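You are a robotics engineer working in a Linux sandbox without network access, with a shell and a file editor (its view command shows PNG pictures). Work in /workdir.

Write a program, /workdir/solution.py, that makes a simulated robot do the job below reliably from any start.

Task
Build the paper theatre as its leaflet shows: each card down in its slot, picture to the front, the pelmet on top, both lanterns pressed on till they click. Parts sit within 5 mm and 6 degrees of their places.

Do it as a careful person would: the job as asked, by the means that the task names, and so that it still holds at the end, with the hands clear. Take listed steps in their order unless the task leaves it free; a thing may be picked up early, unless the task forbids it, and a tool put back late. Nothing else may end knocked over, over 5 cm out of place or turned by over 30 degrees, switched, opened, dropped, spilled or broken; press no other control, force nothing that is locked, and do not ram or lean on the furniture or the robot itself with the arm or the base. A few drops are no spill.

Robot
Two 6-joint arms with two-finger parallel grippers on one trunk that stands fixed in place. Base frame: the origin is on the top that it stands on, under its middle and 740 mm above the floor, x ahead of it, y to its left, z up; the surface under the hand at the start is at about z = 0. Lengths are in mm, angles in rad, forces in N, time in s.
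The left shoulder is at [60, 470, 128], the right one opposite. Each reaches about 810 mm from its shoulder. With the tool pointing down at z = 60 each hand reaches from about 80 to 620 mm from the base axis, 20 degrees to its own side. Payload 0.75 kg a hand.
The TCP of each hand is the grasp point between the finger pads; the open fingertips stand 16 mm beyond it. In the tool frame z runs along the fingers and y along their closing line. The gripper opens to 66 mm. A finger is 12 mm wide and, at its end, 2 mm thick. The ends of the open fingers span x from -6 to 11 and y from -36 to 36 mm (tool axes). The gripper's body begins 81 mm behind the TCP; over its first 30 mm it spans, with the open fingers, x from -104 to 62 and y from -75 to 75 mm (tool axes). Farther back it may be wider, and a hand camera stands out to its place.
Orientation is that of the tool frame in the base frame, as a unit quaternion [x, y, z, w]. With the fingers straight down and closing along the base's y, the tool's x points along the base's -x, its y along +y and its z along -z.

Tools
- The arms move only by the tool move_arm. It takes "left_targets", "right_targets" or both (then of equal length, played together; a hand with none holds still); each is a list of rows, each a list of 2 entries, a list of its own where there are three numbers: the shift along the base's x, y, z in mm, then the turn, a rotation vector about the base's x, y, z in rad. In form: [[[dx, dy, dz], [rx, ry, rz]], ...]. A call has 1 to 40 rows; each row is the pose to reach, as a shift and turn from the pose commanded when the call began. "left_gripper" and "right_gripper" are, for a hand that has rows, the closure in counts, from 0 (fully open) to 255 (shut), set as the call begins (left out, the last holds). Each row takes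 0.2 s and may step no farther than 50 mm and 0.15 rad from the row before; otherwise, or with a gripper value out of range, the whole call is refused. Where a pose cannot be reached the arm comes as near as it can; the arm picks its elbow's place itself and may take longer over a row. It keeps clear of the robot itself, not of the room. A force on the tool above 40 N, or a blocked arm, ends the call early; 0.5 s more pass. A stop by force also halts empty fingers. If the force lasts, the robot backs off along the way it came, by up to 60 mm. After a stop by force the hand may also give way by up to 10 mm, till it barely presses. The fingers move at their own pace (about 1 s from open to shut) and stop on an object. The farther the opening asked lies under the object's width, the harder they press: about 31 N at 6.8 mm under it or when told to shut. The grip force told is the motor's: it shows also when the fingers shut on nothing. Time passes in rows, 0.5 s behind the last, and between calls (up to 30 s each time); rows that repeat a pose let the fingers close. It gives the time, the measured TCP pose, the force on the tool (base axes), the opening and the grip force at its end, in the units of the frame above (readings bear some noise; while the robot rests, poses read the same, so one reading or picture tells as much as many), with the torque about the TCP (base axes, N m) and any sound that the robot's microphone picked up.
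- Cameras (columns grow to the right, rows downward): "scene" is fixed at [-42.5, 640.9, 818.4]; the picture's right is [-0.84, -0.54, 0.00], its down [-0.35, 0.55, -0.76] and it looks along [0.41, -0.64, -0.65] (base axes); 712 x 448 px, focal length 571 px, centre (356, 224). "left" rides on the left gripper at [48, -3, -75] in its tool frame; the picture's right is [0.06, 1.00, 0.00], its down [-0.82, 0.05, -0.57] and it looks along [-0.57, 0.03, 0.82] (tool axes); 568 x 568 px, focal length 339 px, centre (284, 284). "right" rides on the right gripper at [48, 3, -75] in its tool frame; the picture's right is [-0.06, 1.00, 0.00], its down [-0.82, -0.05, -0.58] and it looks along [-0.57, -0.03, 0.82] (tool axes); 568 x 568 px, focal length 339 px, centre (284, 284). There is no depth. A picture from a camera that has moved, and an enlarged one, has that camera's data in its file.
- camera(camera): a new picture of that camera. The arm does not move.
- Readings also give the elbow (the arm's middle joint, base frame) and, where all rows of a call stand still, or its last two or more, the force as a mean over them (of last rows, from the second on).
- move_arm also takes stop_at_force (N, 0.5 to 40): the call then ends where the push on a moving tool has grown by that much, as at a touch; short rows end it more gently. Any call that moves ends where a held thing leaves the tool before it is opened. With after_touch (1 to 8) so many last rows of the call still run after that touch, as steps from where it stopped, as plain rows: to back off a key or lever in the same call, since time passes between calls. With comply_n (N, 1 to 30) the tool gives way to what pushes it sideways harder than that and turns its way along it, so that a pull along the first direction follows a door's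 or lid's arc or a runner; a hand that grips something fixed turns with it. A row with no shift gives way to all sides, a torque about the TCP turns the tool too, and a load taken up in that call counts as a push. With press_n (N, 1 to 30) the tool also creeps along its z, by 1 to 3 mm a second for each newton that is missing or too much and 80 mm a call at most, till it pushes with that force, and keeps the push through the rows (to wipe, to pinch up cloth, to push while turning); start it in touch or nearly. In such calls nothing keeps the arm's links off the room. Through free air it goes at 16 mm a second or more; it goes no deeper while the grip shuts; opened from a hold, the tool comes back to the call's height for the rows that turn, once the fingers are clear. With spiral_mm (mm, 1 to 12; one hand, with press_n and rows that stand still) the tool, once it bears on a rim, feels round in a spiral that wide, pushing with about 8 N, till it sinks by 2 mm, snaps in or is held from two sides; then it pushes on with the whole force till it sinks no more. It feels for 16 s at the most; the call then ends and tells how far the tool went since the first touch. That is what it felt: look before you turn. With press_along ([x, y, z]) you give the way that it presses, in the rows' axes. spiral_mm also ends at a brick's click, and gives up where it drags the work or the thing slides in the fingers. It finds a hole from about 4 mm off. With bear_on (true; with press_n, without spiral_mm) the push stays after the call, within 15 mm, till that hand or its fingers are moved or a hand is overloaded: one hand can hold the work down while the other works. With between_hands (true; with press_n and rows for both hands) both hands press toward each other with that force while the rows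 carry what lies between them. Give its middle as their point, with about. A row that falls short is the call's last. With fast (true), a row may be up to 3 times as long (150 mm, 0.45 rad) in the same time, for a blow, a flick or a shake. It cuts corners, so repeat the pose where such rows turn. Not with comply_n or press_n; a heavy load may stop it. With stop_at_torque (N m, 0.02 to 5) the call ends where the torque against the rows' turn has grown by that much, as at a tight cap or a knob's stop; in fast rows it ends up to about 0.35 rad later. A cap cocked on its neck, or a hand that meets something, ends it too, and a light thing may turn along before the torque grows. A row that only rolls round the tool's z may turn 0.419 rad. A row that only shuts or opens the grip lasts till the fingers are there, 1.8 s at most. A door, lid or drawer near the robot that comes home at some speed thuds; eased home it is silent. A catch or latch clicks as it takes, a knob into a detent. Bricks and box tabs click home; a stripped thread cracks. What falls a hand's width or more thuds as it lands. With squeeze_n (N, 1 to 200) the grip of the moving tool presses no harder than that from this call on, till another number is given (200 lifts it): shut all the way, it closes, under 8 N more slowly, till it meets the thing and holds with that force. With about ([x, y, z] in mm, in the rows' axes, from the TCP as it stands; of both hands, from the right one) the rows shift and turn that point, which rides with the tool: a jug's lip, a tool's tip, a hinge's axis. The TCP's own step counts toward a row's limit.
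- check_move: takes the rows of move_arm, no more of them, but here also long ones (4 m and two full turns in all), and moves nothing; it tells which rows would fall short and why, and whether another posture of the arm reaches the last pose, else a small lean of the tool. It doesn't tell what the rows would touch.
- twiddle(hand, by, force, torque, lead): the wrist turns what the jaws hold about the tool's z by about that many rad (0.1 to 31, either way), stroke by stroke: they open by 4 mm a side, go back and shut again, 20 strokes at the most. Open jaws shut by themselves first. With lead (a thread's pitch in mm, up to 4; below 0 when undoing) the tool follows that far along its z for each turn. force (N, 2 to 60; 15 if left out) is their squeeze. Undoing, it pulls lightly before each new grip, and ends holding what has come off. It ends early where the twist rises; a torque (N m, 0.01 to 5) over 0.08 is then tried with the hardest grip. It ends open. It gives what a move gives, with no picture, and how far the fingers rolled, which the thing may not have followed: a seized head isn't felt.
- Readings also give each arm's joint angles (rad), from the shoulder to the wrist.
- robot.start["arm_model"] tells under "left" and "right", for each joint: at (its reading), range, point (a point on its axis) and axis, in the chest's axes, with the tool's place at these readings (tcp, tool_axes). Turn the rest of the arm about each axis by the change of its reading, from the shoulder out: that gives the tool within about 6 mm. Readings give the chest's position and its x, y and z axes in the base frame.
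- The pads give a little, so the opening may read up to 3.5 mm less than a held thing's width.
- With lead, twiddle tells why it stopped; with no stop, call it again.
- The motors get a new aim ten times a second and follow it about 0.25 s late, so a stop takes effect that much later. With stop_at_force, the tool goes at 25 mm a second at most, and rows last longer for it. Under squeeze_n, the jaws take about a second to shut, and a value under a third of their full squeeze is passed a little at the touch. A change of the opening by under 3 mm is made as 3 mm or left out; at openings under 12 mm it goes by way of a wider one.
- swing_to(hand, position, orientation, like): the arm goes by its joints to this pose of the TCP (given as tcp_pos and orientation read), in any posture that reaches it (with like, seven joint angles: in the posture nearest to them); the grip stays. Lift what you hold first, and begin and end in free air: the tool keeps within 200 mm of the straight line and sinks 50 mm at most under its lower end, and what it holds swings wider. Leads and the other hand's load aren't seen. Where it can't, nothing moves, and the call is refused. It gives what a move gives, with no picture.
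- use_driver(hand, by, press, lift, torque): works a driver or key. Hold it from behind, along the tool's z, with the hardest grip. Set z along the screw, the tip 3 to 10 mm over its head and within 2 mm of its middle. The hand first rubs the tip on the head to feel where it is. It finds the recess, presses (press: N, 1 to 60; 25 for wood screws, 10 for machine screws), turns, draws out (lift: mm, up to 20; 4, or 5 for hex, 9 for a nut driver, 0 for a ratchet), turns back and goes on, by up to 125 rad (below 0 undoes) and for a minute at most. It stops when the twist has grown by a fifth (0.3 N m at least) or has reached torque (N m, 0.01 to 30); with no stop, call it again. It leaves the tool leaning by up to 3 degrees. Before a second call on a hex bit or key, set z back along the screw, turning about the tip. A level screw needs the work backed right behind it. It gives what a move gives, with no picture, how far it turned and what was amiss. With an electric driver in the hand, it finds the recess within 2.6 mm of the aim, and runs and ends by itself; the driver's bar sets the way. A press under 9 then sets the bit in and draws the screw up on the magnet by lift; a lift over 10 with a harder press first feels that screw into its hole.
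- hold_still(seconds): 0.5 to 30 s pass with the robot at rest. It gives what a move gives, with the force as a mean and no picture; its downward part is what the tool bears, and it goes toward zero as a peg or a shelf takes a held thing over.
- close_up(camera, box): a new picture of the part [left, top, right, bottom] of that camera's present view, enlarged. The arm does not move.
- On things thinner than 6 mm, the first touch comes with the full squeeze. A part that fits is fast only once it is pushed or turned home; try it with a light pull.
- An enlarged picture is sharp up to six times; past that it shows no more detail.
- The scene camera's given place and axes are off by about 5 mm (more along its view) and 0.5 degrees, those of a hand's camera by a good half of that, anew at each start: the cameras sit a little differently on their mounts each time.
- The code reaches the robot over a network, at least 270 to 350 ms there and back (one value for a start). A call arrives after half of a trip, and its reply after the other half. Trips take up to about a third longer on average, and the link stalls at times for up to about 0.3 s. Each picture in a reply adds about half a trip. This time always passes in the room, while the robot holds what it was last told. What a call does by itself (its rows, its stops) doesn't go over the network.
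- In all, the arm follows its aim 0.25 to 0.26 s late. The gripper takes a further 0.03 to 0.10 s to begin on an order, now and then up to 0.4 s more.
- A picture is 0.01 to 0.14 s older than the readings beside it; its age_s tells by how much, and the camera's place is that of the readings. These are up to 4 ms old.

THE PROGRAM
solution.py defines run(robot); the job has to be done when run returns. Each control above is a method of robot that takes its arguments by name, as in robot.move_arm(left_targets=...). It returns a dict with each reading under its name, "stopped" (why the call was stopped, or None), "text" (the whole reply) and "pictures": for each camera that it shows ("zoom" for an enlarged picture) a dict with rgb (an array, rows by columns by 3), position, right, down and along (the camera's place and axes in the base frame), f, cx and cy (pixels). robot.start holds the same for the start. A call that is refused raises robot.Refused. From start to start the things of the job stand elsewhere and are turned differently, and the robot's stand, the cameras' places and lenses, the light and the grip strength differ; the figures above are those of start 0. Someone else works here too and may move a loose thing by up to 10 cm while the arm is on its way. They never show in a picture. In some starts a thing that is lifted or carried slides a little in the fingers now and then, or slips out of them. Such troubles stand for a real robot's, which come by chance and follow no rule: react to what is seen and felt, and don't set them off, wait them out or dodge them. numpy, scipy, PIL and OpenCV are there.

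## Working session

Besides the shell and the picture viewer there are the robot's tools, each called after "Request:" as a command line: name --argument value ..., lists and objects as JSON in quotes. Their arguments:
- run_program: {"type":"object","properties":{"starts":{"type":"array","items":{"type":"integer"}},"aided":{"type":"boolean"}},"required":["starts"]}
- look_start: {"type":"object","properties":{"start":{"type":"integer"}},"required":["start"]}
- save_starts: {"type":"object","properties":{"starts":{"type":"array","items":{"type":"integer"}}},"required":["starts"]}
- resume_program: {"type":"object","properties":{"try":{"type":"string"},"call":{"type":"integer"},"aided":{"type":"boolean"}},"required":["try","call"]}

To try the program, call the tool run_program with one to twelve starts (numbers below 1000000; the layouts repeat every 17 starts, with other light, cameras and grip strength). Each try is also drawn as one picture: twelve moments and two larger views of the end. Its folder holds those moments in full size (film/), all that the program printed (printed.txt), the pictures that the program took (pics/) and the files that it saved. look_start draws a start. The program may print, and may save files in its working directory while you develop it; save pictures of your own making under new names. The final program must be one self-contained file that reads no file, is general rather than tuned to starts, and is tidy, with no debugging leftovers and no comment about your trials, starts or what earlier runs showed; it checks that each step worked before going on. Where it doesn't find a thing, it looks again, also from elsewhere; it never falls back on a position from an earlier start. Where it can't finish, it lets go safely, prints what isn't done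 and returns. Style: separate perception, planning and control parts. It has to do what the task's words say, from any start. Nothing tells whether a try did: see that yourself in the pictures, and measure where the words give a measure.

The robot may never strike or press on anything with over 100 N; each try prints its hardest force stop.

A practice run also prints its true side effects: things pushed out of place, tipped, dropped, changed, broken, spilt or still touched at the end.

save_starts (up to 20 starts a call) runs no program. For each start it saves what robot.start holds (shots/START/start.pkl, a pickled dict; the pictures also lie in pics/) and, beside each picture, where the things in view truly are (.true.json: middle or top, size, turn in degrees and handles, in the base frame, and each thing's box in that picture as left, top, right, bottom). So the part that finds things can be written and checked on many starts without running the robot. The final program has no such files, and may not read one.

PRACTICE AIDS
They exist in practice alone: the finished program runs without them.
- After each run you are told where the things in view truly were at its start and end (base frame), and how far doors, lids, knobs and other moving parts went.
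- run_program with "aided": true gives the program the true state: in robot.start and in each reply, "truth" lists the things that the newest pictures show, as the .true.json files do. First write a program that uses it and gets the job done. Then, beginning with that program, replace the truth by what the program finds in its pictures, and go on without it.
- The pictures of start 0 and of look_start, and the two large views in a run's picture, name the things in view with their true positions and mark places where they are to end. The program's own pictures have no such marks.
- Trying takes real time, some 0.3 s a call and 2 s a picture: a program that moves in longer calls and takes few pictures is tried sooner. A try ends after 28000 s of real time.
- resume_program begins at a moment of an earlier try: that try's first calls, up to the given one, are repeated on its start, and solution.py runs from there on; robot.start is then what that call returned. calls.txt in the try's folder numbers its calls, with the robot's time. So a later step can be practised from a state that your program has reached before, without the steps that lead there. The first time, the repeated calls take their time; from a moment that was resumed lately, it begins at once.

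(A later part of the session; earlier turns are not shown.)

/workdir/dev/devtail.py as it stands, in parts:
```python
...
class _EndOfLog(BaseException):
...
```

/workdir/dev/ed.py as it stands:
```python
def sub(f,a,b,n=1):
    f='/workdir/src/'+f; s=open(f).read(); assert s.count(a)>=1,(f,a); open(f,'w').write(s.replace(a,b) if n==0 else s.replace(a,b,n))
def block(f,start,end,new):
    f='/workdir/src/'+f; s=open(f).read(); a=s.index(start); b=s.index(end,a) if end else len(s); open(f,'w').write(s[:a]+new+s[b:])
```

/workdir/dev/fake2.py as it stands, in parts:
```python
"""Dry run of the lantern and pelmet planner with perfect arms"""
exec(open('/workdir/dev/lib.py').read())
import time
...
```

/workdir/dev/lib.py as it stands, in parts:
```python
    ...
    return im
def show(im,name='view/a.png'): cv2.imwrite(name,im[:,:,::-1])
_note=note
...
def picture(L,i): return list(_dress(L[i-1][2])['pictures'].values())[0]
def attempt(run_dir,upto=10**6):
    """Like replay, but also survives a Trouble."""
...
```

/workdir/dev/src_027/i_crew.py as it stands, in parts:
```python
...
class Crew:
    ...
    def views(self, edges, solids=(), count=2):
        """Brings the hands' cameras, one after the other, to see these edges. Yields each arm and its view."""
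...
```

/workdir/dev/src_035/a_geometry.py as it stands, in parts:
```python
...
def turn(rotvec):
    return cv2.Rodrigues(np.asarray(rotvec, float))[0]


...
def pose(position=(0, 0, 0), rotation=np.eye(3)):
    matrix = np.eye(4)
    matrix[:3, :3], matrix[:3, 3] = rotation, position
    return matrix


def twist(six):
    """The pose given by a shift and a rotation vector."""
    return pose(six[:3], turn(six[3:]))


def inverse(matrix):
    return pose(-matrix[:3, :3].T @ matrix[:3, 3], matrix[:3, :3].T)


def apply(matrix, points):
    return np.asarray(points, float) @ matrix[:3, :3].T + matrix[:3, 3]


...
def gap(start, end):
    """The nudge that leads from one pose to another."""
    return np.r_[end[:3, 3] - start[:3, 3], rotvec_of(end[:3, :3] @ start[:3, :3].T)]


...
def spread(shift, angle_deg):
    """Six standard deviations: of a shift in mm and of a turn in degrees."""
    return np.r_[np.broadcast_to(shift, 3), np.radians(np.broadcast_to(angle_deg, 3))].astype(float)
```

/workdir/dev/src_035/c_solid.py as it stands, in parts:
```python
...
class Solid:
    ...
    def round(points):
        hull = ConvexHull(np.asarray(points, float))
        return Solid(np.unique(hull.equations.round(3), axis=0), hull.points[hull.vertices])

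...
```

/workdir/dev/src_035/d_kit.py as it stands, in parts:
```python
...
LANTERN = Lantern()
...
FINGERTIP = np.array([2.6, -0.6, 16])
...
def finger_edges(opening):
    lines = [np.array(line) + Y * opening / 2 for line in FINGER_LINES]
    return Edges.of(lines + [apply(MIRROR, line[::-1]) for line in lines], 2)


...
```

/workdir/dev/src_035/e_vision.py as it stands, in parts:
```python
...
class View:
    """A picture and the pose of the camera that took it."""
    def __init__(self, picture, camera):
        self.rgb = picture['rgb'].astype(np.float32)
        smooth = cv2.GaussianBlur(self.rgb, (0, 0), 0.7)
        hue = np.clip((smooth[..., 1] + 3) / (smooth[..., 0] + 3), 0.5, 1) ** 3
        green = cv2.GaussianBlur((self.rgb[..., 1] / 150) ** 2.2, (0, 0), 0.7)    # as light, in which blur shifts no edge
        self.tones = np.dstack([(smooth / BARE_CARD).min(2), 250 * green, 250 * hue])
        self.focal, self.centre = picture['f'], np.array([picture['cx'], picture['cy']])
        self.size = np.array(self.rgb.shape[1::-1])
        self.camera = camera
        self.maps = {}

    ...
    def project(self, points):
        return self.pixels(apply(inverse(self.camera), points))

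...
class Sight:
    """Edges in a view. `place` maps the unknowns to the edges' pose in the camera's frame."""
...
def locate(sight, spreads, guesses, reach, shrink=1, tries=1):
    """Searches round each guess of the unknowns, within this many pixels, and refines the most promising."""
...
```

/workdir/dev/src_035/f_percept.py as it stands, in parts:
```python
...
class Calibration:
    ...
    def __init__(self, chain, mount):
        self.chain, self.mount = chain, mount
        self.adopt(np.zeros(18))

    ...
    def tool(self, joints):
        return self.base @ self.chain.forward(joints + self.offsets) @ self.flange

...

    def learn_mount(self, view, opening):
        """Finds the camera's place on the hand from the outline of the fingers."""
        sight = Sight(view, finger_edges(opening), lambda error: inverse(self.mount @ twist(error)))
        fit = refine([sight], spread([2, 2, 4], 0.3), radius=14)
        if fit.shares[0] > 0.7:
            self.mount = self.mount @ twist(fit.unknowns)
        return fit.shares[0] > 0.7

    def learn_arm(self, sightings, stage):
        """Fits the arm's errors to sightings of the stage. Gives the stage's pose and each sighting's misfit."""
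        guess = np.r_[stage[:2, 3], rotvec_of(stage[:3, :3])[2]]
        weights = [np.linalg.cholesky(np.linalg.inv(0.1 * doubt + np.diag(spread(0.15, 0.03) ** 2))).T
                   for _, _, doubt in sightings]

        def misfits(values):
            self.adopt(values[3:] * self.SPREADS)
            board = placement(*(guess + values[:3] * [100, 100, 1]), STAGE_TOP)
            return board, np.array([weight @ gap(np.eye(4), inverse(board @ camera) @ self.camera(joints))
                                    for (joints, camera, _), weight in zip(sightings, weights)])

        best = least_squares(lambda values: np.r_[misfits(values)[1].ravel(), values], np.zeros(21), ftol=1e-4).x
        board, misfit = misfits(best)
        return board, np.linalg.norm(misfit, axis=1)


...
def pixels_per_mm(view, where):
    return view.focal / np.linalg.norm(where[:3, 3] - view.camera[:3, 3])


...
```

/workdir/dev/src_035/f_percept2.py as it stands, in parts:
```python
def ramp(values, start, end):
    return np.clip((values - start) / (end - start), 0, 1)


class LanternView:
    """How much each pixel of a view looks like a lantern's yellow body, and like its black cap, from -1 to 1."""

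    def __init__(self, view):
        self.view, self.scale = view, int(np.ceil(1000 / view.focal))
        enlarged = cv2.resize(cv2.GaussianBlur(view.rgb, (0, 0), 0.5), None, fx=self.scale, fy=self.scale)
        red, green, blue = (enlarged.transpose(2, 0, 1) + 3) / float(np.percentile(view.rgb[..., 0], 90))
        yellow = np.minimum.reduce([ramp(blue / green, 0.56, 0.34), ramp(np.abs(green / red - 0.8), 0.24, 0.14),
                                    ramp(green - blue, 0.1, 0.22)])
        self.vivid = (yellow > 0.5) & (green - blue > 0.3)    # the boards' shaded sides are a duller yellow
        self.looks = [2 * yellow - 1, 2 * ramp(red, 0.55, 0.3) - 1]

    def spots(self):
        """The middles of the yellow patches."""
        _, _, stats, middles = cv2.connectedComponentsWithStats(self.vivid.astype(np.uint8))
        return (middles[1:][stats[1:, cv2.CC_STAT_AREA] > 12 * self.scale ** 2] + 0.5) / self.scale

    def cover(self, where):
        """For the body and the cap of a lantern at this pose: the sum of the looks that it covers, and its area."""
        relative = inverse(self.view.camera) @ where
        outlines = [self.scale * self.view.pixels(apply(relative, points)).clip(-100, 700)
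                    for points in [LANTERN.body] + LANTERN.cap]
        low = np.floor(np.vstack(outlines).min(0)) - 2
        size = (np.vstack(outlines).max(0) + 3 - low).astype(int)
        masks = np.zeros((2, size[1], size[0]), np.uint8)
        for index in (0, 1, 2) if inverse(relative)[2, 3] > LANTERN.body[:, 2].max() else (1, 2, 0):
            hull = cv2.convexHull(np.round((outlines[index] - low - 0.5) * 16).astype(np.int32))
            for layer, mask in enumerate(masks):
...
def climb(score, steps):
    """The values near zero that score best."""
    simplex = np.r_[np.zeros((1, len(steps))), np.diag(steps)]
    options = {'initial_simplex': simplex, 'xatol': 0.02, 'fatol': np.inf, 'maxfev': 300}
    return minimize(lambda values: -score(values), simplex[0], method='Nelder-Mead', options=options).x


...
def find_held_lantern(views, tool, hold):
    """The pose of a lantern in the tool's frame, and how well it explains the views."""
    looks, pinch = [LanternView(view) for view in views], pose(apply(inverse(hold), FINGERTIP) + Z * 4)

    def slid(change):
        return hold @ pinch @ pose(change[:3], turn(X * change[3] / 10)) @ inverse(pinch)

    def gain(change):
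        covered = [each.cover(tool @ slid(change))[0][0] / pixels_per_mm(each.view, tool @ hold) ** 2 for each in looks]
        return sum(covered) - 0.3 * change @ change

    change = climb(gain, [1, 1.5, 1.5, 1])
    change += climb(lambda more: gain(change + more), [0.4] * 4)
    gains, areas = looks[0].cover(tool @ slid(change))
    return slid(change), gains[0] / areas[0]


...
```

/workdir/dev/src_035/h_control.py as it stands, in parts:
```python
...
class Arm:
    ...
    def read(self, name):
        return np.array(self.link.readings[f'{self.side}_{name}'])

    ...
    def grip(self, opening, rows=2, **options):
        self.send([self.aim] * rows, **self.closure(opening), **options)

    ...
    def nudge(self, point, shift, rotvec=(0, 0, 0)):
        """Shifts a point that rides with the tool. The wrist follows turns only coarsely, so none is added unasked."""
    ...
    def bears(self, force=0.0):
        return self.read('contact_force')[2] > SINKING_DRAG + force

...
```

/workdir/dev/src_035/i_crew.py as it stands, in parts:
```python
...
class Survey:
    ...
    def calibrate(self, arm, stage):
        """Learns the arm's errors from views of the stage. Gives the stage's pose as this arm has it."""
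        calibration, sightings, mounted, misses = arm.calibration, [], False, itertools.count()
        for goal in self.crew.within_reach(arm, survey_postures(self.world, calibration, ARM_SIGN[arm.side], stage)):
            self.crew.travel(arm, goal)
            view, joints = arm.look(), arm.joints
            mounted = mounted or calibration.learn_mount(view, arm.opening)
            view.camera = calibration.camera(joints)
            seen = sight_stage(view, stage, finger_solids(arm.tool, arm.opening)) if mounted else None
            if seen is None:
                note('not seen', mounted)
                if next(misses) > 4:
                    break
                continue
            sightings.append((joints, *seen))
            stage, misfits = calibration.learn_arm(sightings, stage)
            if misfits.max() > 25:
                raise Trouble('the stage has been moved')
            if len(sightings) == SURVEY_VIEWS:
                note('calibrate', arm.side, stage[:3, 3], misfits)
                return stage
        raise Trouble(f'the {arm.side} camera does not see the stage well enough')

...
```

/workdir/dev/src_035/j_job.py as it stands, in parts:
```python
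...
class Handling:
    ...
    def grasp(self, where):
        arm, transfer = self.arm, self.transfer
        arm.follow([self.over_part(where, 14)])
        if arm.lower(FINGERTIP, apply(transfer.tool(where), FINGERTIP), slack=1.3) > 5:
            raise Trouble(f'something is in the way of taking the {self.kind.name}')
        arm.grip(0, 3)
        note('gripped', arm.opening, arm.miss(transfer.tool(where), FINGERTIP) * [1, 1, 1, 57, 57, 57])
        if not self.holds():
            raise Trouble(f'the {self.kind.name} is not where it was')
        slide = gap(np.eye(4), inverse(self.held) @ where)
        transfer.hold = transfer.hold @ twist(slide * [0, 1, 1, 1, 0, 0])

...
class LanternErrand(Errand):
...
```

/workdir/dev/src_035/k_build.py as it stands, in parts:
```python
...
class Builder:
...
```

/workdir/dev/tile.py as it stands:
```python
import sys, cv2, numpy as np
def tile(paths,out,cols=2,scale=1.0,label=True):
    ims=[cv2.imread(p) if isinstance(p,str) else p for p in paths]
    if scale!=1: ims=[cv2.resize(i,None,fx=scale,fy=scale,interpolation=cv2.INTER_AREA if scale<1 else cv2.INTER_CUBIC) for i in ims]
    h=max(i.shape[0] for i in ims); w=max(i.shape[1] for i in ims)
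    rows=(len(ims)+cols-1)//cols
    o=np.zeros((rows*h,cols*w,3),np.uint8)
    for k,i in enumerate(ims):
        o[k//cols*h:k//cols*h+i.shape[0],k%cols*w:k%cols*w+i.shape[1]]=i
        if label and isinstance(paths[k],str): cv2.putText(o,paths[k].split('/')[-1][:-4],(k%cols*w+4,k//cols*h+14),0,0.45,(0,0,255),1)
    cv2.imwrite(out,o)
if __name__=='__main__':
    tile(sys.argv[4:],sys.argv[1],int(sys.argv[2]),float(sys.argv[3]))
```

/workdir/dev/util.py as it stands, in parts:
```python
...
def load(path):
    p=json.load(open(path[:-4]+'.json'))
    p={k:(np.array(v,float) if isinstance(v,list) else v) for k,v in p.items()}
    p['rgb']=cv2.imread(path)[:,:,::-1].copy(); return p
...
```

```bash
cd /workdir && cat > /tmp/e3.py <<'EOF'
exec(open('/workdir/dev/ed.py').read())
block('f_percept.py','    def learn_mount(','    def learn_arm(','''    def learn_mount(self, views, opening):
        """Finds the camera's place on the hand from the outline of the fingers, which is all that these views share."""
        blend = View({**views[0].picture, 'rgb': np.mean([view.rgb for view in views], axis=0)}, None)
        sight = Sight(blend, finger_edges(opening), lambda error: inverse(self.told_mount @ twist(error)))
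        fit = locate(sight, spread([2, 2, 4], 0.3), [spread(Z * depth, 0) for depth in range(-12, 13, 2)], 30, tries=2)
        if fit.shares[0] > 0.8:
            self.mount = self.told_mount @ twist(fit.unknowns)
        return fit.shares[0] > 0.8

''')
sub('f_percept.py','self.chain, self.mount = chain, mount','self.chain, self.told_mount, self.mount = chain, mount, mount')
sub('e_vision.py',"self.rgb = picture['rgb'].astype(np.float32)","self.picture, self.rgb = picture, picture['rgb'].astype(np.float32)")
sub('i_crew.py','calibration, sightings, mounted, misses = arm.calibration, [], False, itertools.count()','calibration, views, sightings = arm.calibration, [], []')
sub('i_crew.py','''            mounted = mounted or calibration.learn_mount(view, arm.opening)
''','''            views.append(view)
            mounted = calibration.learn_mount(views, arm.opening)
''')
sub('i_crew.py','if next(misses) > 4:','if len(views) - len(sightings) > 5:')
EOF
python3 /tmp/e3.py; awk -F'[][]' '$2>=60 && $2<=195' runs/035_start60/notes.txt | grep -v 'stage\|peg' | cut -c1-130
```

```text
[63]   held [-0.6  -0.5  -1.09 -3.1   0.    0.  ] 0.89
[64]     lower [ 1.43 -0.29  8.43] 0.00 [1.1 2.7 6.7]
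[65]     lower [0.87 0.6  4.53] 0.00 [1.5 2.8 6. ]
[66]     lower [-0.35 -0.02  0.62] 0.00 [2.  2.5 6.5]
[67] PECK [-0.36 -0.31  3.11] [-0.07  0.3  -2.  ] [1.8 2.7 9.4]
[68]     lower [0.46 2.07 3.14] 3.32 [ 1.6  2.6 11.4]
[74]   held [-0.06 -1.51  0.42 -7.39  0.    0.  ] 0.90
[75]     lower [ 0.63 -0.79 10.94] 0.00 [0.9 2.  6.5]
[76]     lower [ 0.97 -0.08  7.74] 0.00 [0.7 3.6 6.9]
[77]     lower [1.12 0.19 3.43] 0.00 [2.  2.2 7.5]
[78]     lower [ 0.9  -0.4  -0.58] 0.00 [2.3 3.2 7.1]
[81] PECK [-0.56 -1.11  0.44] [-0.32 -0.58 -1.9 ] [ 1.5 -0.4  6.8]
[82]     lower [0.29 0.78 3.25] 3.33 [ 1.4  2.6 10.6]
[88]   held [-0.11 -0.47  0.45 -2.02  0.    0.  ] 0.89
[89]     lower [ 1.39 -0.13 11.81] 0.00 [2.2 2.4 7.5]
[90]     lower [ 0.97 -0.92  7.43] 0.00 [0.6 0.6 6.8]
[91]     lower [ 0.74 -0.03  3.71] 0.00 [1.3 2.2 6.7]
[92]     lower [-0.15 -0.94 -0.42] 0.00 [1.7 2.7 6.5]
[94] PECK [-0.67 -1.16  0.39] [-0.91 -1.27 -0.39] [-0.8 -5.   9.3]
[95]   SLIDE [-0.91 -1.17 -0.39] [-1.2 -5.3 10.7]
[96]   SLIDE [-0.83 -1.11 -0.42] [-5.5 -9.9  8. ]
[97]     lower [ 0.08  0.95 -0.23] 0.00 [-0.3  0.5  5.4]
[99]   held [ 0.37  3.43 -5.58 -2.12  0.    0.  ] 0.92
[99]   home [  0.46   3.87 -11.94]
[105]   held [-0.35 -4.06  5.97  0.36  0.    0.  ] 0.85
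[106]     lower [-0.79 -3.8  16.03] 0.00 [-0.1 -1.3  5.7]
[107]     lower [-0.33 -2.89 10.92] 0.00 [-2.4 -5.6  4.7]
[108]     lower [ 0.36 -1.48  6.7 ] 0.00 [-0.4 -4.9  4.5]
[109]     lower [ 0.74 -0.07  2.99] 0.00 [-0.7 -4.3  4.1]
[110]     lower [1.14 1.87 0.63] 0.00 [1.  1.9 6.8]
[112] PECK [0.97 0.14 1.03] [ 0.56 -0.19 -0.88] [1.6 3.3 7.6]
[113]     lower [-0.67  1.21  3.81] 2.85 [ 0.   0.3 13. ]
[114]     lower [-1.21  1.2  -1.83] 1.38 [-0.3  1.1  9. ]
[116]   held [ 0.09  3.28 -6.39 -5.66  0.    0.  ] 0.91
[116]   home [ -0.28   4.24 -14.2 ]
[122]   held [-0.16 -5.24  6.19 -0.99  0.    0.  ] 0.87
[123]     lower [-0.04 -3.55 15.86] 0.00 [-0.1 -1.3  5.4]
[124]     lower [ 0.18 -2.41 11.92] 0.00 [ 0.7 -0.9  5.7]
[125]     lower [ 0.54 -1.35  8.21] 0.00 [ 0.7 -0.3  6.3]
[126]     lower [0.5  0.65 4.07] 0.00 [1.4 1.9 7.4]
[127]     lower [0.21 0.34 0.03] 0.00 [1.9 1.5 6.5]
[128] PECK [0.22 0.84 2.54] [ 0.39  1.22 -1.79] [ 1.2  1.3 10.3]
[129]     lower [0.46 2.27 3.38] 3.33 [ 0.5  1.7 11.9]
[135]   held [ 0.03 -1.68  0.4  -6.28  0.    0.  ] 0.86
[136]     lower [ 1.22 -0.8  10.89] 0.00 [0.  2.5 6.5]
[137]     lower [ 1.32 -0.99  7.26] 0.00 [1.  2.1 6.6]
[138]     lower [ 1.61 -0.59  3.53] 0.00 [1.1 3.5 6.7]
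[139]     lower [ 0.95 -0.8  -1.11] 0.00 [1.9 2.2 6.8]
[141] PECK [-0.45 -0.83  0.68] [-0.35 -0.07 -1.34] [ 0.9 -1.7  7.2]
[142]     lower [0.27 0.44 0.23] 0.00 [2.4 2.  7.7]
[144]   held [ 0.05  4.63 -4.3   0.05  0.    0.  ] 0.88
[144]   home [ -0.42   4.28 -10.53]
[150]   held [ 0.04 -4.62  4.18 -1.1   0.    0.  ] 0.83
[151]     lower [-0.04 -2.64 13.02] 0.00 [-1.  -4.7  2.5]
[152]     lower [-0.17 -2.73  9.2 ] 0.00 [-1.  -3.2  6.5]
[153]     lower [-1.15 -0.77  4.45] 0.00 [ 0.5 -2.   6.2]
[154]     lower [-1.15  0.51  1.75] 0.00 [-0.8 -1.3  6.7]
[155]     lower [-0.67  1.9  -0.34] 0.00 [0.9 1.9 7.5]
[158] PECK [-0.42 -0.71  0.75] [-0.43 -1.16 -0.9 ] [0.2 2.3 8.8]
[159]   SLIDE [-0.37 -1.15 -0.92] [0.7 4.4 8.8]
[160]   SLIDE [-0.29 -1.19 -0.89] [ 1.5  6.1 12. ]
[166]   held [0.   0.14 0.04 0.79 0.   0.  ] 0.84
[167]     lower [-0.05  1.27 10.29] 0.00 [1.7 1.4 8.3]
[168]     lower [-0.16  0.5   5.89] 0.00 [1.  2.2 7.9]
[169]     lower [-0.56  0.21  2.76] 0.00 [0.4 2.2 7.2]
[170]     lower [-0.19  0.77 -1.58] 0.00 [0.2 2.5 7.7]
[172] PECK [-0.56 -0.32 -0.07] [-0.61 -0.25 -1.03] [0.2 3.3 7.5]
[173]     lower [-0.1   0.44  2.08] 0.00 [2.  3.8 7.9]
[174]     lower [ 0.16  0.58 -1.47] 0.00 [0.  1.5 9.2]
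[176]   held [ 0.18  2.27 -2.04  0.52  0.    0.  ] 0.82
[176]   home [ 0.36  2.57 -9.48]
[181]     lower [ 0.23  0.36 12.89] 0.00 [-0.6  3.1  7. ]
[182]     lower [ 0.37  0.37 10.08] 0.00 [-0.8  3.5  7.3]
[183]     lower [0.64 0.19 5.56] 0.00 [-0.1  3.3  6.6]
[184]     lower [ 0.64 -0.08  1.43] 0.00 [1.  2.1 6.5]
[185]     lower [ 0.47 -0.09 -0.37] 0.63 [1.1 2.1 8.2]
[186] HEARD snap
[186]     press [2.29 0.78 6.65] 7.30 [ 1.7  4.1 12.4]
[191]   lantern [ 175.68 -373.25   24.  ] [-0.07 -1.    0.  ] 0.74
[191]   lantern [ 263.11 -439.04   23.  ] [0. 0. 1.] -0.51
[191]   lantern [ 223.9  -342.01   24.  ] [-1.  0.  0.] -0.17
[191]   lantern [ 237.55 -340.97   24.  ] [ 0.03 -1.    0.  ] -0.42
[191]   lantern [ 223.26 -316.27   24.  ] [-0.99 -0.1   0.  ] -0.47
[191]   lantern [ 222.07 -270.38   24.  ] [-0.97 -0.23  0.  ] -0.52
```

```bash
cd /workdir && cat > /tmp/l60.py <<'EOF'
exec(open('/workdir/dev/lib.py').read())
ims=[]
_f=find_held_lantern
def find_held_lantern(views,tool,hold):
    h,s=_f(views,tool,hold)
    col=[]
    for v in views:
        w=tool@h; px=v.project(apply(w,np.r_[LANTERN.body,LANTERN.cap[1]])); c=px.mean(0); r=np.ptp(px,axis=0).max()*1.1
        k=160/r
        M=np.array([[k,0,160-k*(c[0]-.5)],[0,k,160-k*(c[1]-.5)]])
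        im=cv2.warpAffine(v.rgb.astype(np.uint8)[:,:,::-1].copy(),M,(320,320),flags=cv2.INTER_CUBIC)
        for u in px: cv2.circle(im,tuple(((u-c)*k+160).astype(int)),1,(0,255,0),-1)
        cv2.putText(im,str(len(_LOG)),(5,20),0,.7,(255,0,0),2)
        col.append(im)
    ims.append(np.vstack(col)); return h,s
attempt('runs/035_start60',123)
cv2.imwrite('view/a.png',np.hstack(ims[:6]))
EOF
SRC=dev/src_035 python3 /tmp/l60.py
```

```text
(no output)
```

View /workdir/view/a.png

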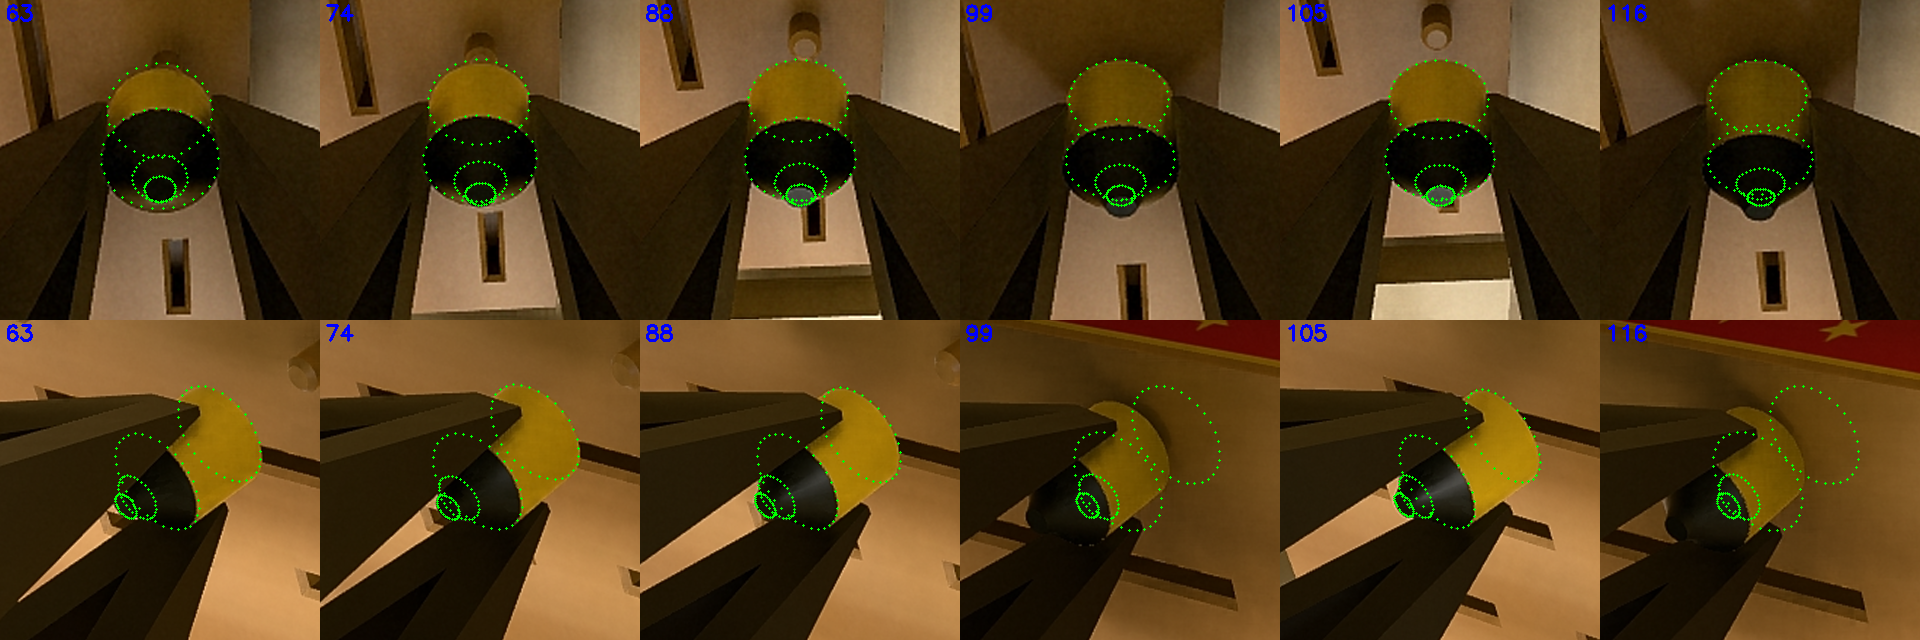

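```bash
cd /workdir && cat > /tmp/lc.py <<'EOF'
import sys
exec(open('/workdir/dev/lib.py').read())
out=[]
_sh=LanternErrand.see_hold
def see_hold(self,view):
    phase=sys._getframe(1).f_code.co_name
    rec=dict(run=run_dir,call=len(_LOG),phase=phase,errand=id(self),tool=self.arm.tool,hold=self.transfer.hold,mouth=self.mouth,
      views=[(dict(png=cv2.imencode('.png',v.rgb.astype(np.uint8))[1],f=v.focal,cx=v.centre[0],cy=v.centre[1]),v.camera) for v in (self.own_view,view)])
    out.append(rec); _sh(self,view); rec['found']=self.transfer.hold
LanternErrand.see_hold=see_hold
def stop(self,*a): raise _EndOfLog()
Builder.fit_card=stop
for run_dir in sys.argv[2:]:
    attempt(run_dir)
pickle.dump(out,open(sys.argv[1],'wb'))
EOF
(SRC=dev/src_034 timeout 570 python3 /tmp/lc.py /tmp/lc1.pkl runs/034_start* > /tmp/lc1.txt 2>&1 &) ; SRC=dev/src_035 timeout 560 python3 /tmp/lc.py /tmp/lc2.pkl runs/035_start*; sleep 10; cat /tmp/lc1.txt; ls -la /tmp/lc?.pkl
```

```text
Stopped: an arm has no clear way. Not done: lantern, lantern, flower bed, goose, owl, cake, hills, fir tree, fir tree, blossom tree, blossom tree, night sky, left curtain, right curtain, pelmet.
-rw-r--r-- 1 agent agent 45072351 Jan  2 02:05 /tmp/lc1.pkl
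-rw-r--r-- 1 agent agent 54362806 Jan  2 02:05 /tmp/lc2.pkl
```

```bash
cd /workdir && cat > /tmp/la.py <<'EOF'
exec(open('/workdir/dev/lib.py').read())
R=pickle.load(open('/tmp/lc1.pkl','rb'))+pickle.load(open('/tmp/lc2.pkl','rb'))
def views(r): return [View({**p,'rgb':cv2.imdecode(p['png'],1)},c) for p,c in r['views']]
if __name__=='__main__':
  print(len(R))
  for r in R:
    if r['phase']!='on_peg': continue
    row=''
    for v in views(r):
        w=r['tool']@r['hold']; px=v.project(apply(w,LANTERN.body)); m=np.zeros(v.rgb.shape[:2],np.uint8); cv2.fillConvexPoly(m,cv2.convexHull(px.astype(np.int32)),1)
        red,green,blue=(cv2.GaussianBlur(v.rgb,(0,0),.5).transpose(2,0,1)+3)/np.percentile(v.rgb[...,0],90)
        vivid=green-blue; inside=(m>0)&(vivid>np.percentile(vivid[m>0],70))
        ringm=(cv2.dilate(m,np.ones((31,31)))>0)&(cv2.dilate(m,np.ones((9,9)))==0)&(vivid>.12)
        q=blue/green; g=green/red
        row+=f' | b/g {np.median(q[inside]):.2f} vs {np.percentile(q[ringm],10):.2f} g/r {np.median(g[inside]):.2f} vs {np.median(g[ringm]):.2f}'
    print(r['run'][5:],r['call'],row,gap(np.eye(4),inverse(r['hold'])@r['found'])[:4]*[1,1,1,57])
EOF
python3 /tmp/la.py
```

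```text
121
034_start37 76  | b/g 0.07 vs 0.11 g/r 0.72 vs 0.66 | b/g 0.05 vs 0.16 g/r 0.75 vs 0.70 [0.08 0.36 0.42 2.01]
034_start37 141  | b/g 0.07 vs 0.12 g/r 0.72 vs 0.67 | b/g 0.07 vs 0.25 g/r 0.77 vs 0.73 [  0.57  -1.77  -6.25 -15.14]
034_start37 158  | b/g 0.07 vs 0.12 g/r 0.70 vs 0.71 | b/g 0.18 vs 0.16 g/r 0.80 vs 0.75 [ 0.1  -0.65  0.19 -2.09]
034_start45 72  | b/g 0.07 vs 0.13 g/r 0.75 vs 0.69 | b/g 0.06 vs 0.19 g/r 0.77 vs 0.73 [ 0.06 -0.78 -0.59 -3.63]
034_start45 190  | b/g 0.07 vs 0.14 g/r 0.75 vs 0.69 | b/g 0.06 vs 0.22 g/r 0.78 vs 0.73 [  0.35  -2.59  -6.14 -18.42]
034_start46 72  | b/g 0.07 vs 0.11 g/r 0.74 vs 0.69 | b/g 0.05 vs 0.20 g/r 0.74 vs 0.70 [ 0.33  0.61 -7.03 -9.13]
034_start46 119  | b/g 0.08 vs 0.14 g/r 0.73 vs 0.69 | b/g 0.05 vs 0.22 g/r 0.74 vs 0.70 [  0.2   -2.68  -6.06 -17.43]
034_start46 137  | b/g 0.09 vs 0.12 g/r 0.72 vs 0.77 | b/g 0.14 vs 0.20 g/r 0.77 vs 0.71 [ 0.2  -0.89  0.52 -2.59]
034_start47 74  | b/g 0.07 vs 0.12 g/r 0.70 vs 0.65 | b/g 0.05 vs 0.19 g/r 0.76 vs 0.71 [-0.06 -0.18  0.05 -0.54]
034_start47 130  | b/g 0.07 vs 0.13 g/r 0.71 vs 0.65 | b/g 0.08 vs 0.28 g/r 0.78 vs 0.75 [-0.06  0.29 -0.53 -0.04]
034_start48 73  | b/g 0.08 vs 0.12 g/r 0.70 vs 0.66 | b/g 0.06 vs 0.20 g/r 0.77 vs 0.72 [-0.13  0.86 -5.51 -5.04]
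034_start48 164  | b/g 0.07 vs 0.12 g/r 0.71 vs 0.66 | b/g 0.06 vs 0.19 g/r 0.78 vs 0.72 [-0.11  0.48 -0.12  1.59]
034_start49 72  | b/g 0.05 vs 0.11 g/r 0.72 vs 0.65 | b/g 0.06 vs 0.16 g/r 0.70 vs 0.67 [  0.45   1.19  -7.37 -11.87]
034_start49 153  | b/g 0.07 vs 0.14 g/r 0.70 vs 0.66 | b/g 0.06 vs 0.19 g/r 0.73 vs 0.69 [ 0.46  2.45 -5.81 -2.25]
034_start50 82  | b/g 0.08 vs 0.11 g/r 0.72 vs 0.65 | b/g 0.05 vs 0.15 g/r 0.75 vs 0.68 [ 0.5   2.91 -7.23 -1.91]
034_start50 130  | b/g 0.08 vs 0.13 g/r 0.72 vs 0.67 | b/g 0.06 vs 0.16 g/r 0.76 vs 0.70 [ 0.49  2.71 -7.97 -3.56]
034_start51 72  | b/g 0.08 vs 0.11 g/r 0.70 vs 0.64 | b/g 0.06 vs 0.23 g/r 0.76 vs 0.70 [ 0.04  1.85 -5.83 -2.45]
034_start51 154  | b/g 0.07 vs 0.14 g/r 0.70 vs 0.65 | b/g 0.07 vs 0.25 g/r 0.76 vs 0.71 [-0.16  2.02 -5.3  -1.24]
034_start52 73  | b/g 0.07 vs 0.13 g/r 0.72 vs 0.66 | b/g 0.06 vs 0.18 g/r 0.74 vs 0.70 [  0.27  -0.3   -6.9  -11.97]
034_start52 92  | b/g 0.06 vs 0.12 g/r 0.71 vs 0.67 | b/g 0.10 vs 0.16 g/r 0.77 vs 0.70 [ 0.01  0.23 -3.57 -5.06]
034_start52 144  | b/g 0.08 vs 0.15 g/r 0.71 vs 0.66 | b/g 0.06 vs 0.25 g/r 0.76 vs 0.71 [-0.06 -0.53 -4.94 -8.61]
034_start54 73  | b/g 0.08 vs 0.11 g/r 0.74 vs 0.68 | b/g 0.06 vs 0.23 g/r 0.73 vs 0.70 [  0.66  -2.57  -5.68 -16.63]
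034_start54 91  | b/g 0.08 vs 0.12 g/r 0.71 vs 0.73 | b/g 0.16 vs 0.14 g/r 0.77 vs 0.71 [ 0.28 -0.92  0.66 -2.74]
034_start54 138  | b/g 0.08 vs 0.12 g/r 0.73 vs 0.68 | b/g 0.06 vs 0.22 g/r 0.74 vs 0.70 [ 0.22  0.08 -0.44 -0.68]
034_start55 72  | b/g 0.07 vs 0.12 g/r 0.72 vs 0.66 | b/g 0.06 vs 0.20 g/r 0.77 vs 0.72 [ 0.18  0.24 -0.03  0.95]
034_start55 178  | b/g 0.07 vs 0.14 g/r 0.73 vs 0.67 | b/g 0.06 vs 0.26 g/r 0.77 vs 0.73 [ 0.05 -0.42  0.88 -2.49]
034_start55 193  | b/g 0.06 vs 0.12 g/r 0.73 vs 0.67 | b/g 0.08 vs 0.20 g/r 0.78 vs 0.74 [ 0.15  0.18 -0.16  0.79]
035_start52 85  | b/g 0.07 vs 0.12 g/r 0.71 vs 0.66 | b/g 0.06 vs 0.15 g/r 0.75 vs 0.68 [ 0.36  2.7  -6.7  -1.35]
035_start52 143  | b/g 0.07 vs 0.15 g/r 0.72 vs 0.67 | b/g 0.06 vs 0.17 g/r 0.75 vs 0.70 [-0.1  -0.    0.15 -0.42]
035_start56 74  | b/g 0.06 vs 0.11 g/r 0.69 vs 0.64 | b/g 0.06 vs 0.21 g/r 0.74 vs 0.69 [ 0.31  2.81 -5.65  0.63]
035_start56 123  | b/g 0.06 vs 0.11 g/r 0.70 vs 0.70 | b/g 0.08 vs 0.27 g/r 0.75 vs 0.71 [-0.28  0.11 -0.59  0.1 ]
035_start57 73  | b/g 0.07 vs 0.13 g/r 0.73 vs 0.68 | b/g 0.06 vs 0.20 g/r 0.76 vs 0.73 [  0.29  -1.49  -5.9  -14.84]
035_start57 120  | b/g 0.07 vs 0.16 g/r 0.73 vs 0.70 | b/g 0.06 vs 0.19 g/r 0.78 vs 0.73 [  2.13  -6.15  -1.72 -17.7 ]
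035_start57 137  | b/g 0.06 vs 0.12 g/r 0.72 vs 0.73 | b/g 0.16 vs 0.15 g/r 0.81 vs 0.74 [ 0.2  -0.84  1.13 -3.44]
035_start58 90  | b/g 0.07 vs 0.11 g/r 0.72 vs 0.67 | b/g 0.05 vs 0.15 g/r 0.73 vs 0.68 [ 0.15  0.24 -0.05  0.85]
035_start58 137  | b/g 0.08 vs 0.13 g/r 0.73 vs 0.68 | b/g 0.06 vs 0.18 g/r 0.74 vs 0.70 [ 0.21  0.43 -7.54 -9.21]
035_start59 74  | b/g 0.08 vs 0.11 g/r 0.74 vs 0.70 | b/g 0.06 vs 0.18 g/r 0.71 vs 0.66 [ 0.27 -0.38 -0.71 -2.09]
035_start59 131  | b/g 0.07 vs 0.13 g/r 0.75 vs 0.69 | b/g 0.06 vs 0.22 g/r 0.72 vs 0.68 [  0.45  -1.16  -7.78 -16.83]
035_start59 148  | b/g 0.07 vs 0.12 g/r 0.74 vs 0.70 | b/g 0.12 vs 0.26 g/r 0.74 vs 0.68 [-0.03 -1.12 -1.55 -9.7 ]
035_start60 99  | b/g 0.05 vs 0.11 g/r 0.72 vs 0.67 | b/g 0.05 vs 0.18 g/r 0.73 vs 0.67 [ 0.37  3.43 -5.58 -2.12]
035_start60 116  | b/g 0.06 vs 0.11 g/r 0.73 vs 0.67 | b/g 0.05 vs 0.21 g/r 0.73 vs 0.67 [ 0.09  3.28 -6.39 -5.66]
035_start60 144  | b/g 0.06 vs 0.11 g/r 0.73 vs 0.68 | b/g 0.05 vs 0.22 g/r 0.72 vs 0.67 [ 0.05  4.63 -4.3   0.05]
035_start60 176  | b/g 0.06 vs 0.11 g/r 0.70 vs 0.67 | b/g 0.06 vs 0.23 g/r 0.74 vs 0.68 [ 0.18  2.27 -2.04  0.52]
035_start60 286  | b/g 0.07 vs 0.13 g/r 0.72 vs 0.67 | b/g 0.06 vs 0.24 g/r 0.75 vs 0.70 [ 0.27  0.31 -6.13 -8.56]
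035_start61 75  | b/g 0.07 vs 0.12 g/r 0.75 vs 0.67 | b/g 0.06 vs 0.23 g/r 0.75 vs 0.69 [ 0.22  2.01 -8.01 -6.11]
035_start61 175  | b/g 0.08 vs 0.13 g/r 0.74 vs 0.67 | b/g 0.07 vs 0.29 g/r 0.76 vs 0.72 [ 0.22 -0.52 -4.55 -8.52]
035_start62 74  | b/g 0.07 vs 0.12 g/r 0.71 vs 0.66 | b/g 0.06 vs 0.19 g/r 0.76 vs 0.71 [-0.2   0.25  0.17  1.18]
035_start62 154  | b/g 0.07 vs 0.13 g/r 0.71 vs 0.67 | b/g 0.06 vs 0.22 g/r 0.76 vs 0.71 [ 0.1   2.05 -5.31 -3.19]
035_start63 72  | b/g 0.07 vs 0.13 g/r 0.72 vs 0.67 | b/g 0.06 vs 0.20 g/r 0.74 vs 0.70 [  0.15  -1.59  -7.74 -16.23]
035_start63 120  | b/g 0.08 vs 0.15 g/r 0.72 vs 0.67 | b/g 0.06 vs 0.26 g/r 0.75 vs 0.71 [  0.07  -2.36  -5.73 -16.28]
035_start63 138  | b/g 0.08 vs 0.12 g/r 0.70 vs 0.71 | b/g 0.16 vs 0.14 g/r 0.78 vs 0.72 [ 0.44 -0.13  0.36 -0.66]
035_start64 74  | b/g 0.08 vs 0.11 g/r 0.70 vs 0.65 | b/g 0.06 vs 0.14 g/r 0.76 vs 0.73 [ 0.12  0.3  -0.74  0.2 ]
035_start64 121  | b/g 0.07 vs 0.13 g/r 0.70 vs 0.65 | b/g 0.06 vs 0.23 g/r 0.77 vs 0.72 [ 0.13  0.15 -0.59 -0.15]
035_start65 73  | b/g 0.08 vs 0.13 g/r 0.72 vs 0.66 | b/g 0.06 vs 0.25 g/r 0.77 vs 0.73 [ 0.38  0.72 -5.22 -5.97]
035_start65 151  | b/g 0.08 vs 0.15 g/r 0.72 vs 0.67 | b/g 0.07 vs 0.25 g/r 0.78 vs 0.74 [ 0.09 -0.81 -0.33 -2.54]
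035_start66 75  | b/g 0.08 vs 0.11 g/r 0.72 vs 0.67 | b/g 0.06 vs 0.17 g/r 0.75 vs 0.70 [  0.32   0.24  -7.7  -11.69]
035_start66 182  | b/g 0.08 vs 0.13 g/r 0.73 vs 0.69 | b/g 0.06 vs 0.14 g/r 0.75 vs 0.71 [ 0.1   0.07 -0.46 -0.61]
```

```bash
cd /workdir && cat > /tmp/lb.py <<'EOF'
import sys
__name__='x'; exec(open('/tmp/la.py').read())
def variant(dark,lo,hi,capw):
    def f(vs,tool,hold):
        looks=[LanternView(v) for v in vs]; pinch=pose(apply(inverse(hold),FINGERTIP)+Z*4)
        for L in looks:
            v=L.view; en=cv2.resize(cv2.GaussianBlur(v.rgb,(0,0),.5),None,fx=L.scale,fy=L.scale)
            red,green,blue=(en.transpose(2,0,1)+3)/float(np.percentile(v.rgb[...,0],90))
            px=v.project(apply(tool@hold,LANTERN.body))*L.scale; m=np.zeros(red.shape,np.uint8); cv2.fillConvexPoly(m,cv2.convexHull(px.astype(np.int32)),1)
            vivid=green-blue; q=blue/green; own=np.median(q[(m>0)&(vivid>=np.percentile(vivid[m>0],70))])
            y=(L.looks[0]+1)/2
            if lo is not None: y=np.minimum(y,ramp(q,own+hi,own+lo))
            d=ramp(red,0.35,0.2)
            L.looks=[(2*y-1+dark*d*(1-y)).astype(np.float32),(-y+0*d).astype(np.float32)]
        def slid(c): return hold@pinch@pose(c[:3],turn(X*c[3]/10))@inverse(pinch)
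        def gain(c): return sum(e.cover(tool@slid(c))[0]@[1,capw]/pixels_per_mm(e.view,tool@hold)**2 for e in looks)-.3*c@c
        c=climb(gain,[1,1.5,1.5,1]); c+=climb(lambda m:gain(c+m),[.4]*4)
        g,a=looks[0].cover(tool@slid(c)); return slid(c),g[0]/a[0]
    return f
V={'adapt':variant(0,.06,.16,0),'dark':variant(1,None,None,1),'both':variant(1,.06,.16,1),'both2':variant(.7,.08,.2,0)}
out={}
for name in sys.argv[2:]:
    f=V[name]; res=[]; prev=None
    for r in R:
        if r['phase']=='measure': h,s=f(views(r),r['tool'],r['hold']); prev=h
        else: h,s=f(views(r),r['tool'],prev)
        res.append((h,s))
    out[name]=res
pickle.dump(out,open(sys.argv[1],'wb'))
EOF
(python3 /tmp/lb.py /tmp/lb1.pkl adapt dark &) ; time python3 /tmp/lb.py /tmp/lb2.pkl both both2; sleep 8
cat > /tmp/ld.py <<'EOF'
__name__='x'; exec(open('/tmp/la.py').read())
O={'old':[(r['found'],1) for r in R],**pickle.load(open('/tmp/lb1.pkl','rb')),**pickle.load(open('/tmp/lb2.pkl','rb'))}
for n,res in O.items():
    ch=[];home=[];pred=[];sh=[]
    for i,r in enumerate(R):
        if r['phase']=='on_peg':
            ch.append(gap(np.eye(4),inverse(res[i-1][0])@res[i][0])[:4]*[1,1,1,57]); home.append((inverse(r['mouth'])@r['tool']@res[i][0])[:3,3]); pred.append((inverse(r['mouth'])@r['tool']@res[i-1][0])[:3,3]); sh.append(res[i][1])
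    ch,home,pred=map(np.array,(ch,home,pred))
    print(n,'change rms',np.sqrt((ch**2).mean(0)),'max',np.abs(ch).max(0),'| home mean',home.mean(0),'sd',home.std(0),'max xy',np.hypot(*home.T[:2]).max().round(1),'| pred mean',pred.mean(0),'sd',pred.std(0),'share min %.2f'%min(s for _,s in res))
EOF
python3 /tmp/ld.py
```

```text
old change rms [0.39 1.8  4.67 8.03] max [ 2.13  6.15  8.01 18.42] | home mean [ 0.25 -0.43 -9.63] sd [0.47 2.36 3.56] max xy 7.5 | pred mean [ 0.04 -0.49 -6.13] sd [0.41 1.23 0.78] share min 1.00
adapt change rms [0.21 1.03 0.56 3.94] max [ 0.48  2.24  1.28 11.36] | home mean [ 0.06 -0.62 -6.44] sd [0.43 1.23 0.94] max xy 6.2 | pred mean [ 0.01  0.28 -6.08] sd [0.41 1.12 0.8 ] share min 0.60
dark change rms [0.53 2.36 0.68 6.74] max [ 2.75 10.73  3.01 28.81] | home mean [ 0.31 -1.76 -5.45] sd [0.62 2.38 0.94] max xy 12.1 | pred mean [ 0.04 -0.61 -5.75] sd [0.4  1.2  0.78] share min 0.73
both change rms [0.31 1.32 0.51 4.19] max [ 0.69  2.69  1.36 12.11] | home mean [ 0.04 -1.08 -5.89] sd [0.45 1.25 0.92] max xy 6.6 | pred mean [-0.08  0.13 -5.7 ] sd [0.44 1.1  0.78] share min 0.57
both2 change rms [0.27 1.16 0.58 4.08] max [ 0.86  2.37  1.1  11.47] | home mean [ 0.09 -0.99 -6.25] sd [0.45 1.26 0.94] max xy 6.8 | pred mean [-0.06  0.05 -5.89] sd [0.42 1.16 0.78] share min 0.68
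real	1m25.195s
user	1m9.965s
sys	0m11.418s
```

```bash
cd /workdir && cat > /tmp/le.py <<'EOF'
__name__='x'; exec(open('/tmp/la.py').read())
res=pickle.load(open('/tmp/lb1.pkl','rb'))['adapt']
ims=[]
for i,r in enumerate(R):
    if r['phase']=='on_peg':
        ch=gap(np.eye(4),inverse(res[i-1][0])@res[i][0])[:4]*[1,1,1,57]; home=(inverse(r['mouth'])@r['tool']@res[i][0])[:3,3]
        if np.hypot(*home[:2])>1.8 or abs(ch[3])>6.5:
            print(r['run'][5:],r['call'],ch,home,'pred',(inverse(r['mouth'])@r['tool']@res[i-1][0])[:3,3])
            col=[]
            for v in views(r):
                w=r['tool']@res[i][0]; px=v.project(apply(w,np.r_[LANTERN.body,LANTERN.cap[1]])); c=px.mean(0); k=130/(np.ptp(px,axis=0).max()*1.0)
                M=np.array([[k,0,130-k*(c[0]-.5)],[0,k,130-k*(c[1]-.5)]])
                im=cv2.warpAffine(np.clip(v.rgb*1.4,0,255).astype(np.uint8)[:,:,::-1].copy(),M,(260,260),flags=cv2.INTER_CUBIC)
                for u in px: cv2.circle(im,tuple(((u-c)*k+130).astype(int)),1,(0,255,0),-1)
                cv2.putText(im,r['run'][-2:]+':'+str(r['call']),(5,20),0,.6,(255,255,255),2); col.append(im)
            ims.append(np.vstack(col))
cv2.imwrite('view/a.png',np.hstack(ims[:7]))
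EOF
python3 /tmp/le.py
```

```text
034_start45 72 [-0.21 -1.41 -0.21 -5.2 ] [-0.76 -2.49 -5.97] pred [-0.56 -1.08 -5.72]
034_start49 72 [  0.27  -2.24   0.05 -11.36] [ 0.06 -0.42 -6.28] pred [-0.2   1.82 -6.26]
034_start52 73 [ 0.27 -0.98 -0.26 -4.52] [-1.53 -4.89 -5.82] pred [-1.81 -3.91 -5.55]
034_start52 144 [-0.24 -1.06 -0.42 -3.15] [-0.42 -2.1  -6.95] pred [-0.19 -1.05 -6.52]
034_start55 178 [ 0.07 -1.78  0.97 -7.  ] [-0.09 -6.16 -4.81] pred [-0.16 -4.34 -5.71]
035_start59 148 [  0.03  -2.16   0.18 -10.8 ] [ 0.83  0.04 -7.04] pred [ 0.79  2.13 -6.46]
035_start60 116 [ 0.21 -1.41  0.26 -7.11] [-0.16  0.24 -7.87] pred [-0.37  1.66 -8.05]
035_start66 182 [ 0.07 -1.54 -0.44 -4.61] [-0.21 -2.19 -5.8 ] pred [-0.28 -0.65 -5.37]
```

View /workdir/view/a.png

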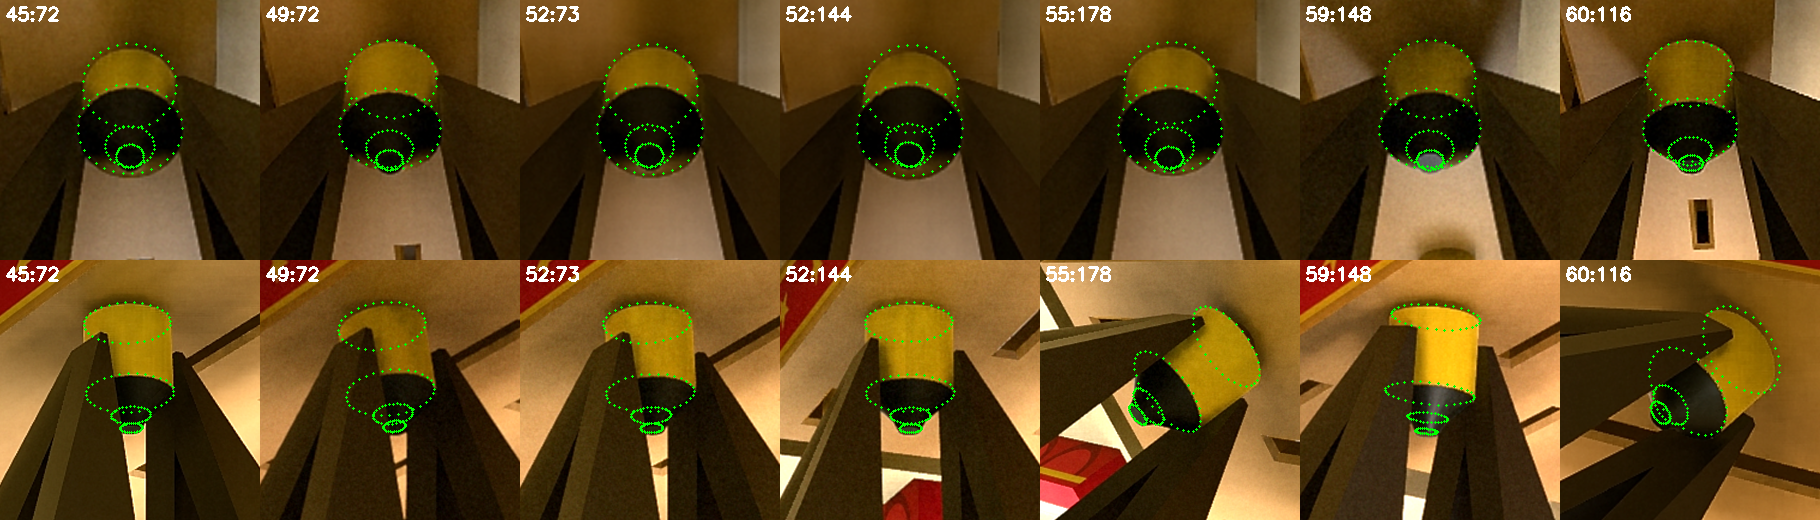

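```bash
cd /workdir && cat > /tmp/e4.py <<'EOF'
exec(open('/workdir/dev/ed.py').read())
block('f_percept2.py','class LanternView:','    def spots(self):','''class LanternView:
    """How much each pixel of a view looks like a lantern's yellow body, and like its black cap, from -1 to 1.
    Where a lantern is known to be near a pose, its own colour there tells it from the shadows round it."""

    def __init__(self, view, near=None):
        self.view, self.scale = view, int(np.ceil(1000 / view.focal))
        enlarged = cv2.resize(cv2.GaussianBlur(view.rgb, (0, 0), 0.5), None, fx=self.scale, fy=self.scale)
        red, green, blue = (enlarged.transpose(2, 0, 1) + 3) / float(np.percentile(view.rgb[..., 0], 90))
        paleness, vividness, limits = blue / green, green - blue, np.array([0.56, 0.34])
        if near is not None:
            outline = cv2.convexHull((self.scale * view.project(apply(near, LANTERN.body))).astype(np.int32))
            body = cv2.fillConvexPoly(np.zeros(red.shape, np.uint8), outline, 1) > 0
            own = np.median(paleness[body & (vividness >= np.percentile(vividness[body], 70))])
            limits = np.minimum(limits, own + [0.16, 0.06])
        yellow = np.minimum.reduce([ramp(paleness, *limits.tolist()), ramp(np.abs(green / red - 0.8), 0.24, 0.14),
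                                    ramp(vividness, 0.1, 0.22)])
        self.vivid = (yellow > 0.5) & (vividness > 0.3)    # the boards' shaded sides are a duller yellow
        self.looks = [2 * yellow - 1, 2 * ramp(red, 0.55, 0.3) - 1]

''')
sub('f_percept2.py','''    looks, pinch = [LanternView(view) for view in views], pose(apply(inverse(hold), FINGERTIP) + Z * 4)
''','''    looks = [LanternView(view, tool @ hold) for view in views]
    pinch = pose(apply(inverse(hold), FINGERTIP) + Z * 4)
''')
sub('j_job.py','''        arm.grip(0, 3)
''','''        if arm.bears(4):
            arm.nudge(FINGERTIP, Z * 4)
        arm.grip(0, 3)
''')
EOF
python3 /tmp/e4.py; cat > /tmp/lf.py <<'EOF'
__name__='x'; exec(open('/tmp/la.py').read())
res=pickle.load(open('/tmp/lb1.pkl','rb'))['adapt']
d=[]
for r,(h0,s0) in list(zip(R,res))[::6]:
    if r['phase']=='measure':
        h,s=find_held_lantern(views(r),r['tool'],r['hold']); d.append(np.r_[gap(h0,h)[:3],s,gap(np.eye(4),inverse(r['found'])@h)[:4]*[1,1,1,57]])
print(np.array(d))
EOF
python3 /tmp/lf.py
```

```text
[[ 0.    0.    0.    0.75 -0.15  0.18  0.38  2.41]
 [ 0.    0.    0.    0.73  0.1   0.98 -0.1   4.4 ]
 [ 0.    0.    0.    0.75  0.08  1.18  0.06  5.31]
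 [ 0.    0.    0.    0.72 -0.18  0.63  0.21  1.78]
 [ 0.    0.    0.    0.76 -0.01  0.73  0.31  4.1 ]
 [ 0.    0.    0.    0.68  0.03  1.11  0.23  3.74]
 [ 0.    0.    0.    0.79  0.04  0.69  0.    2.16]]
```

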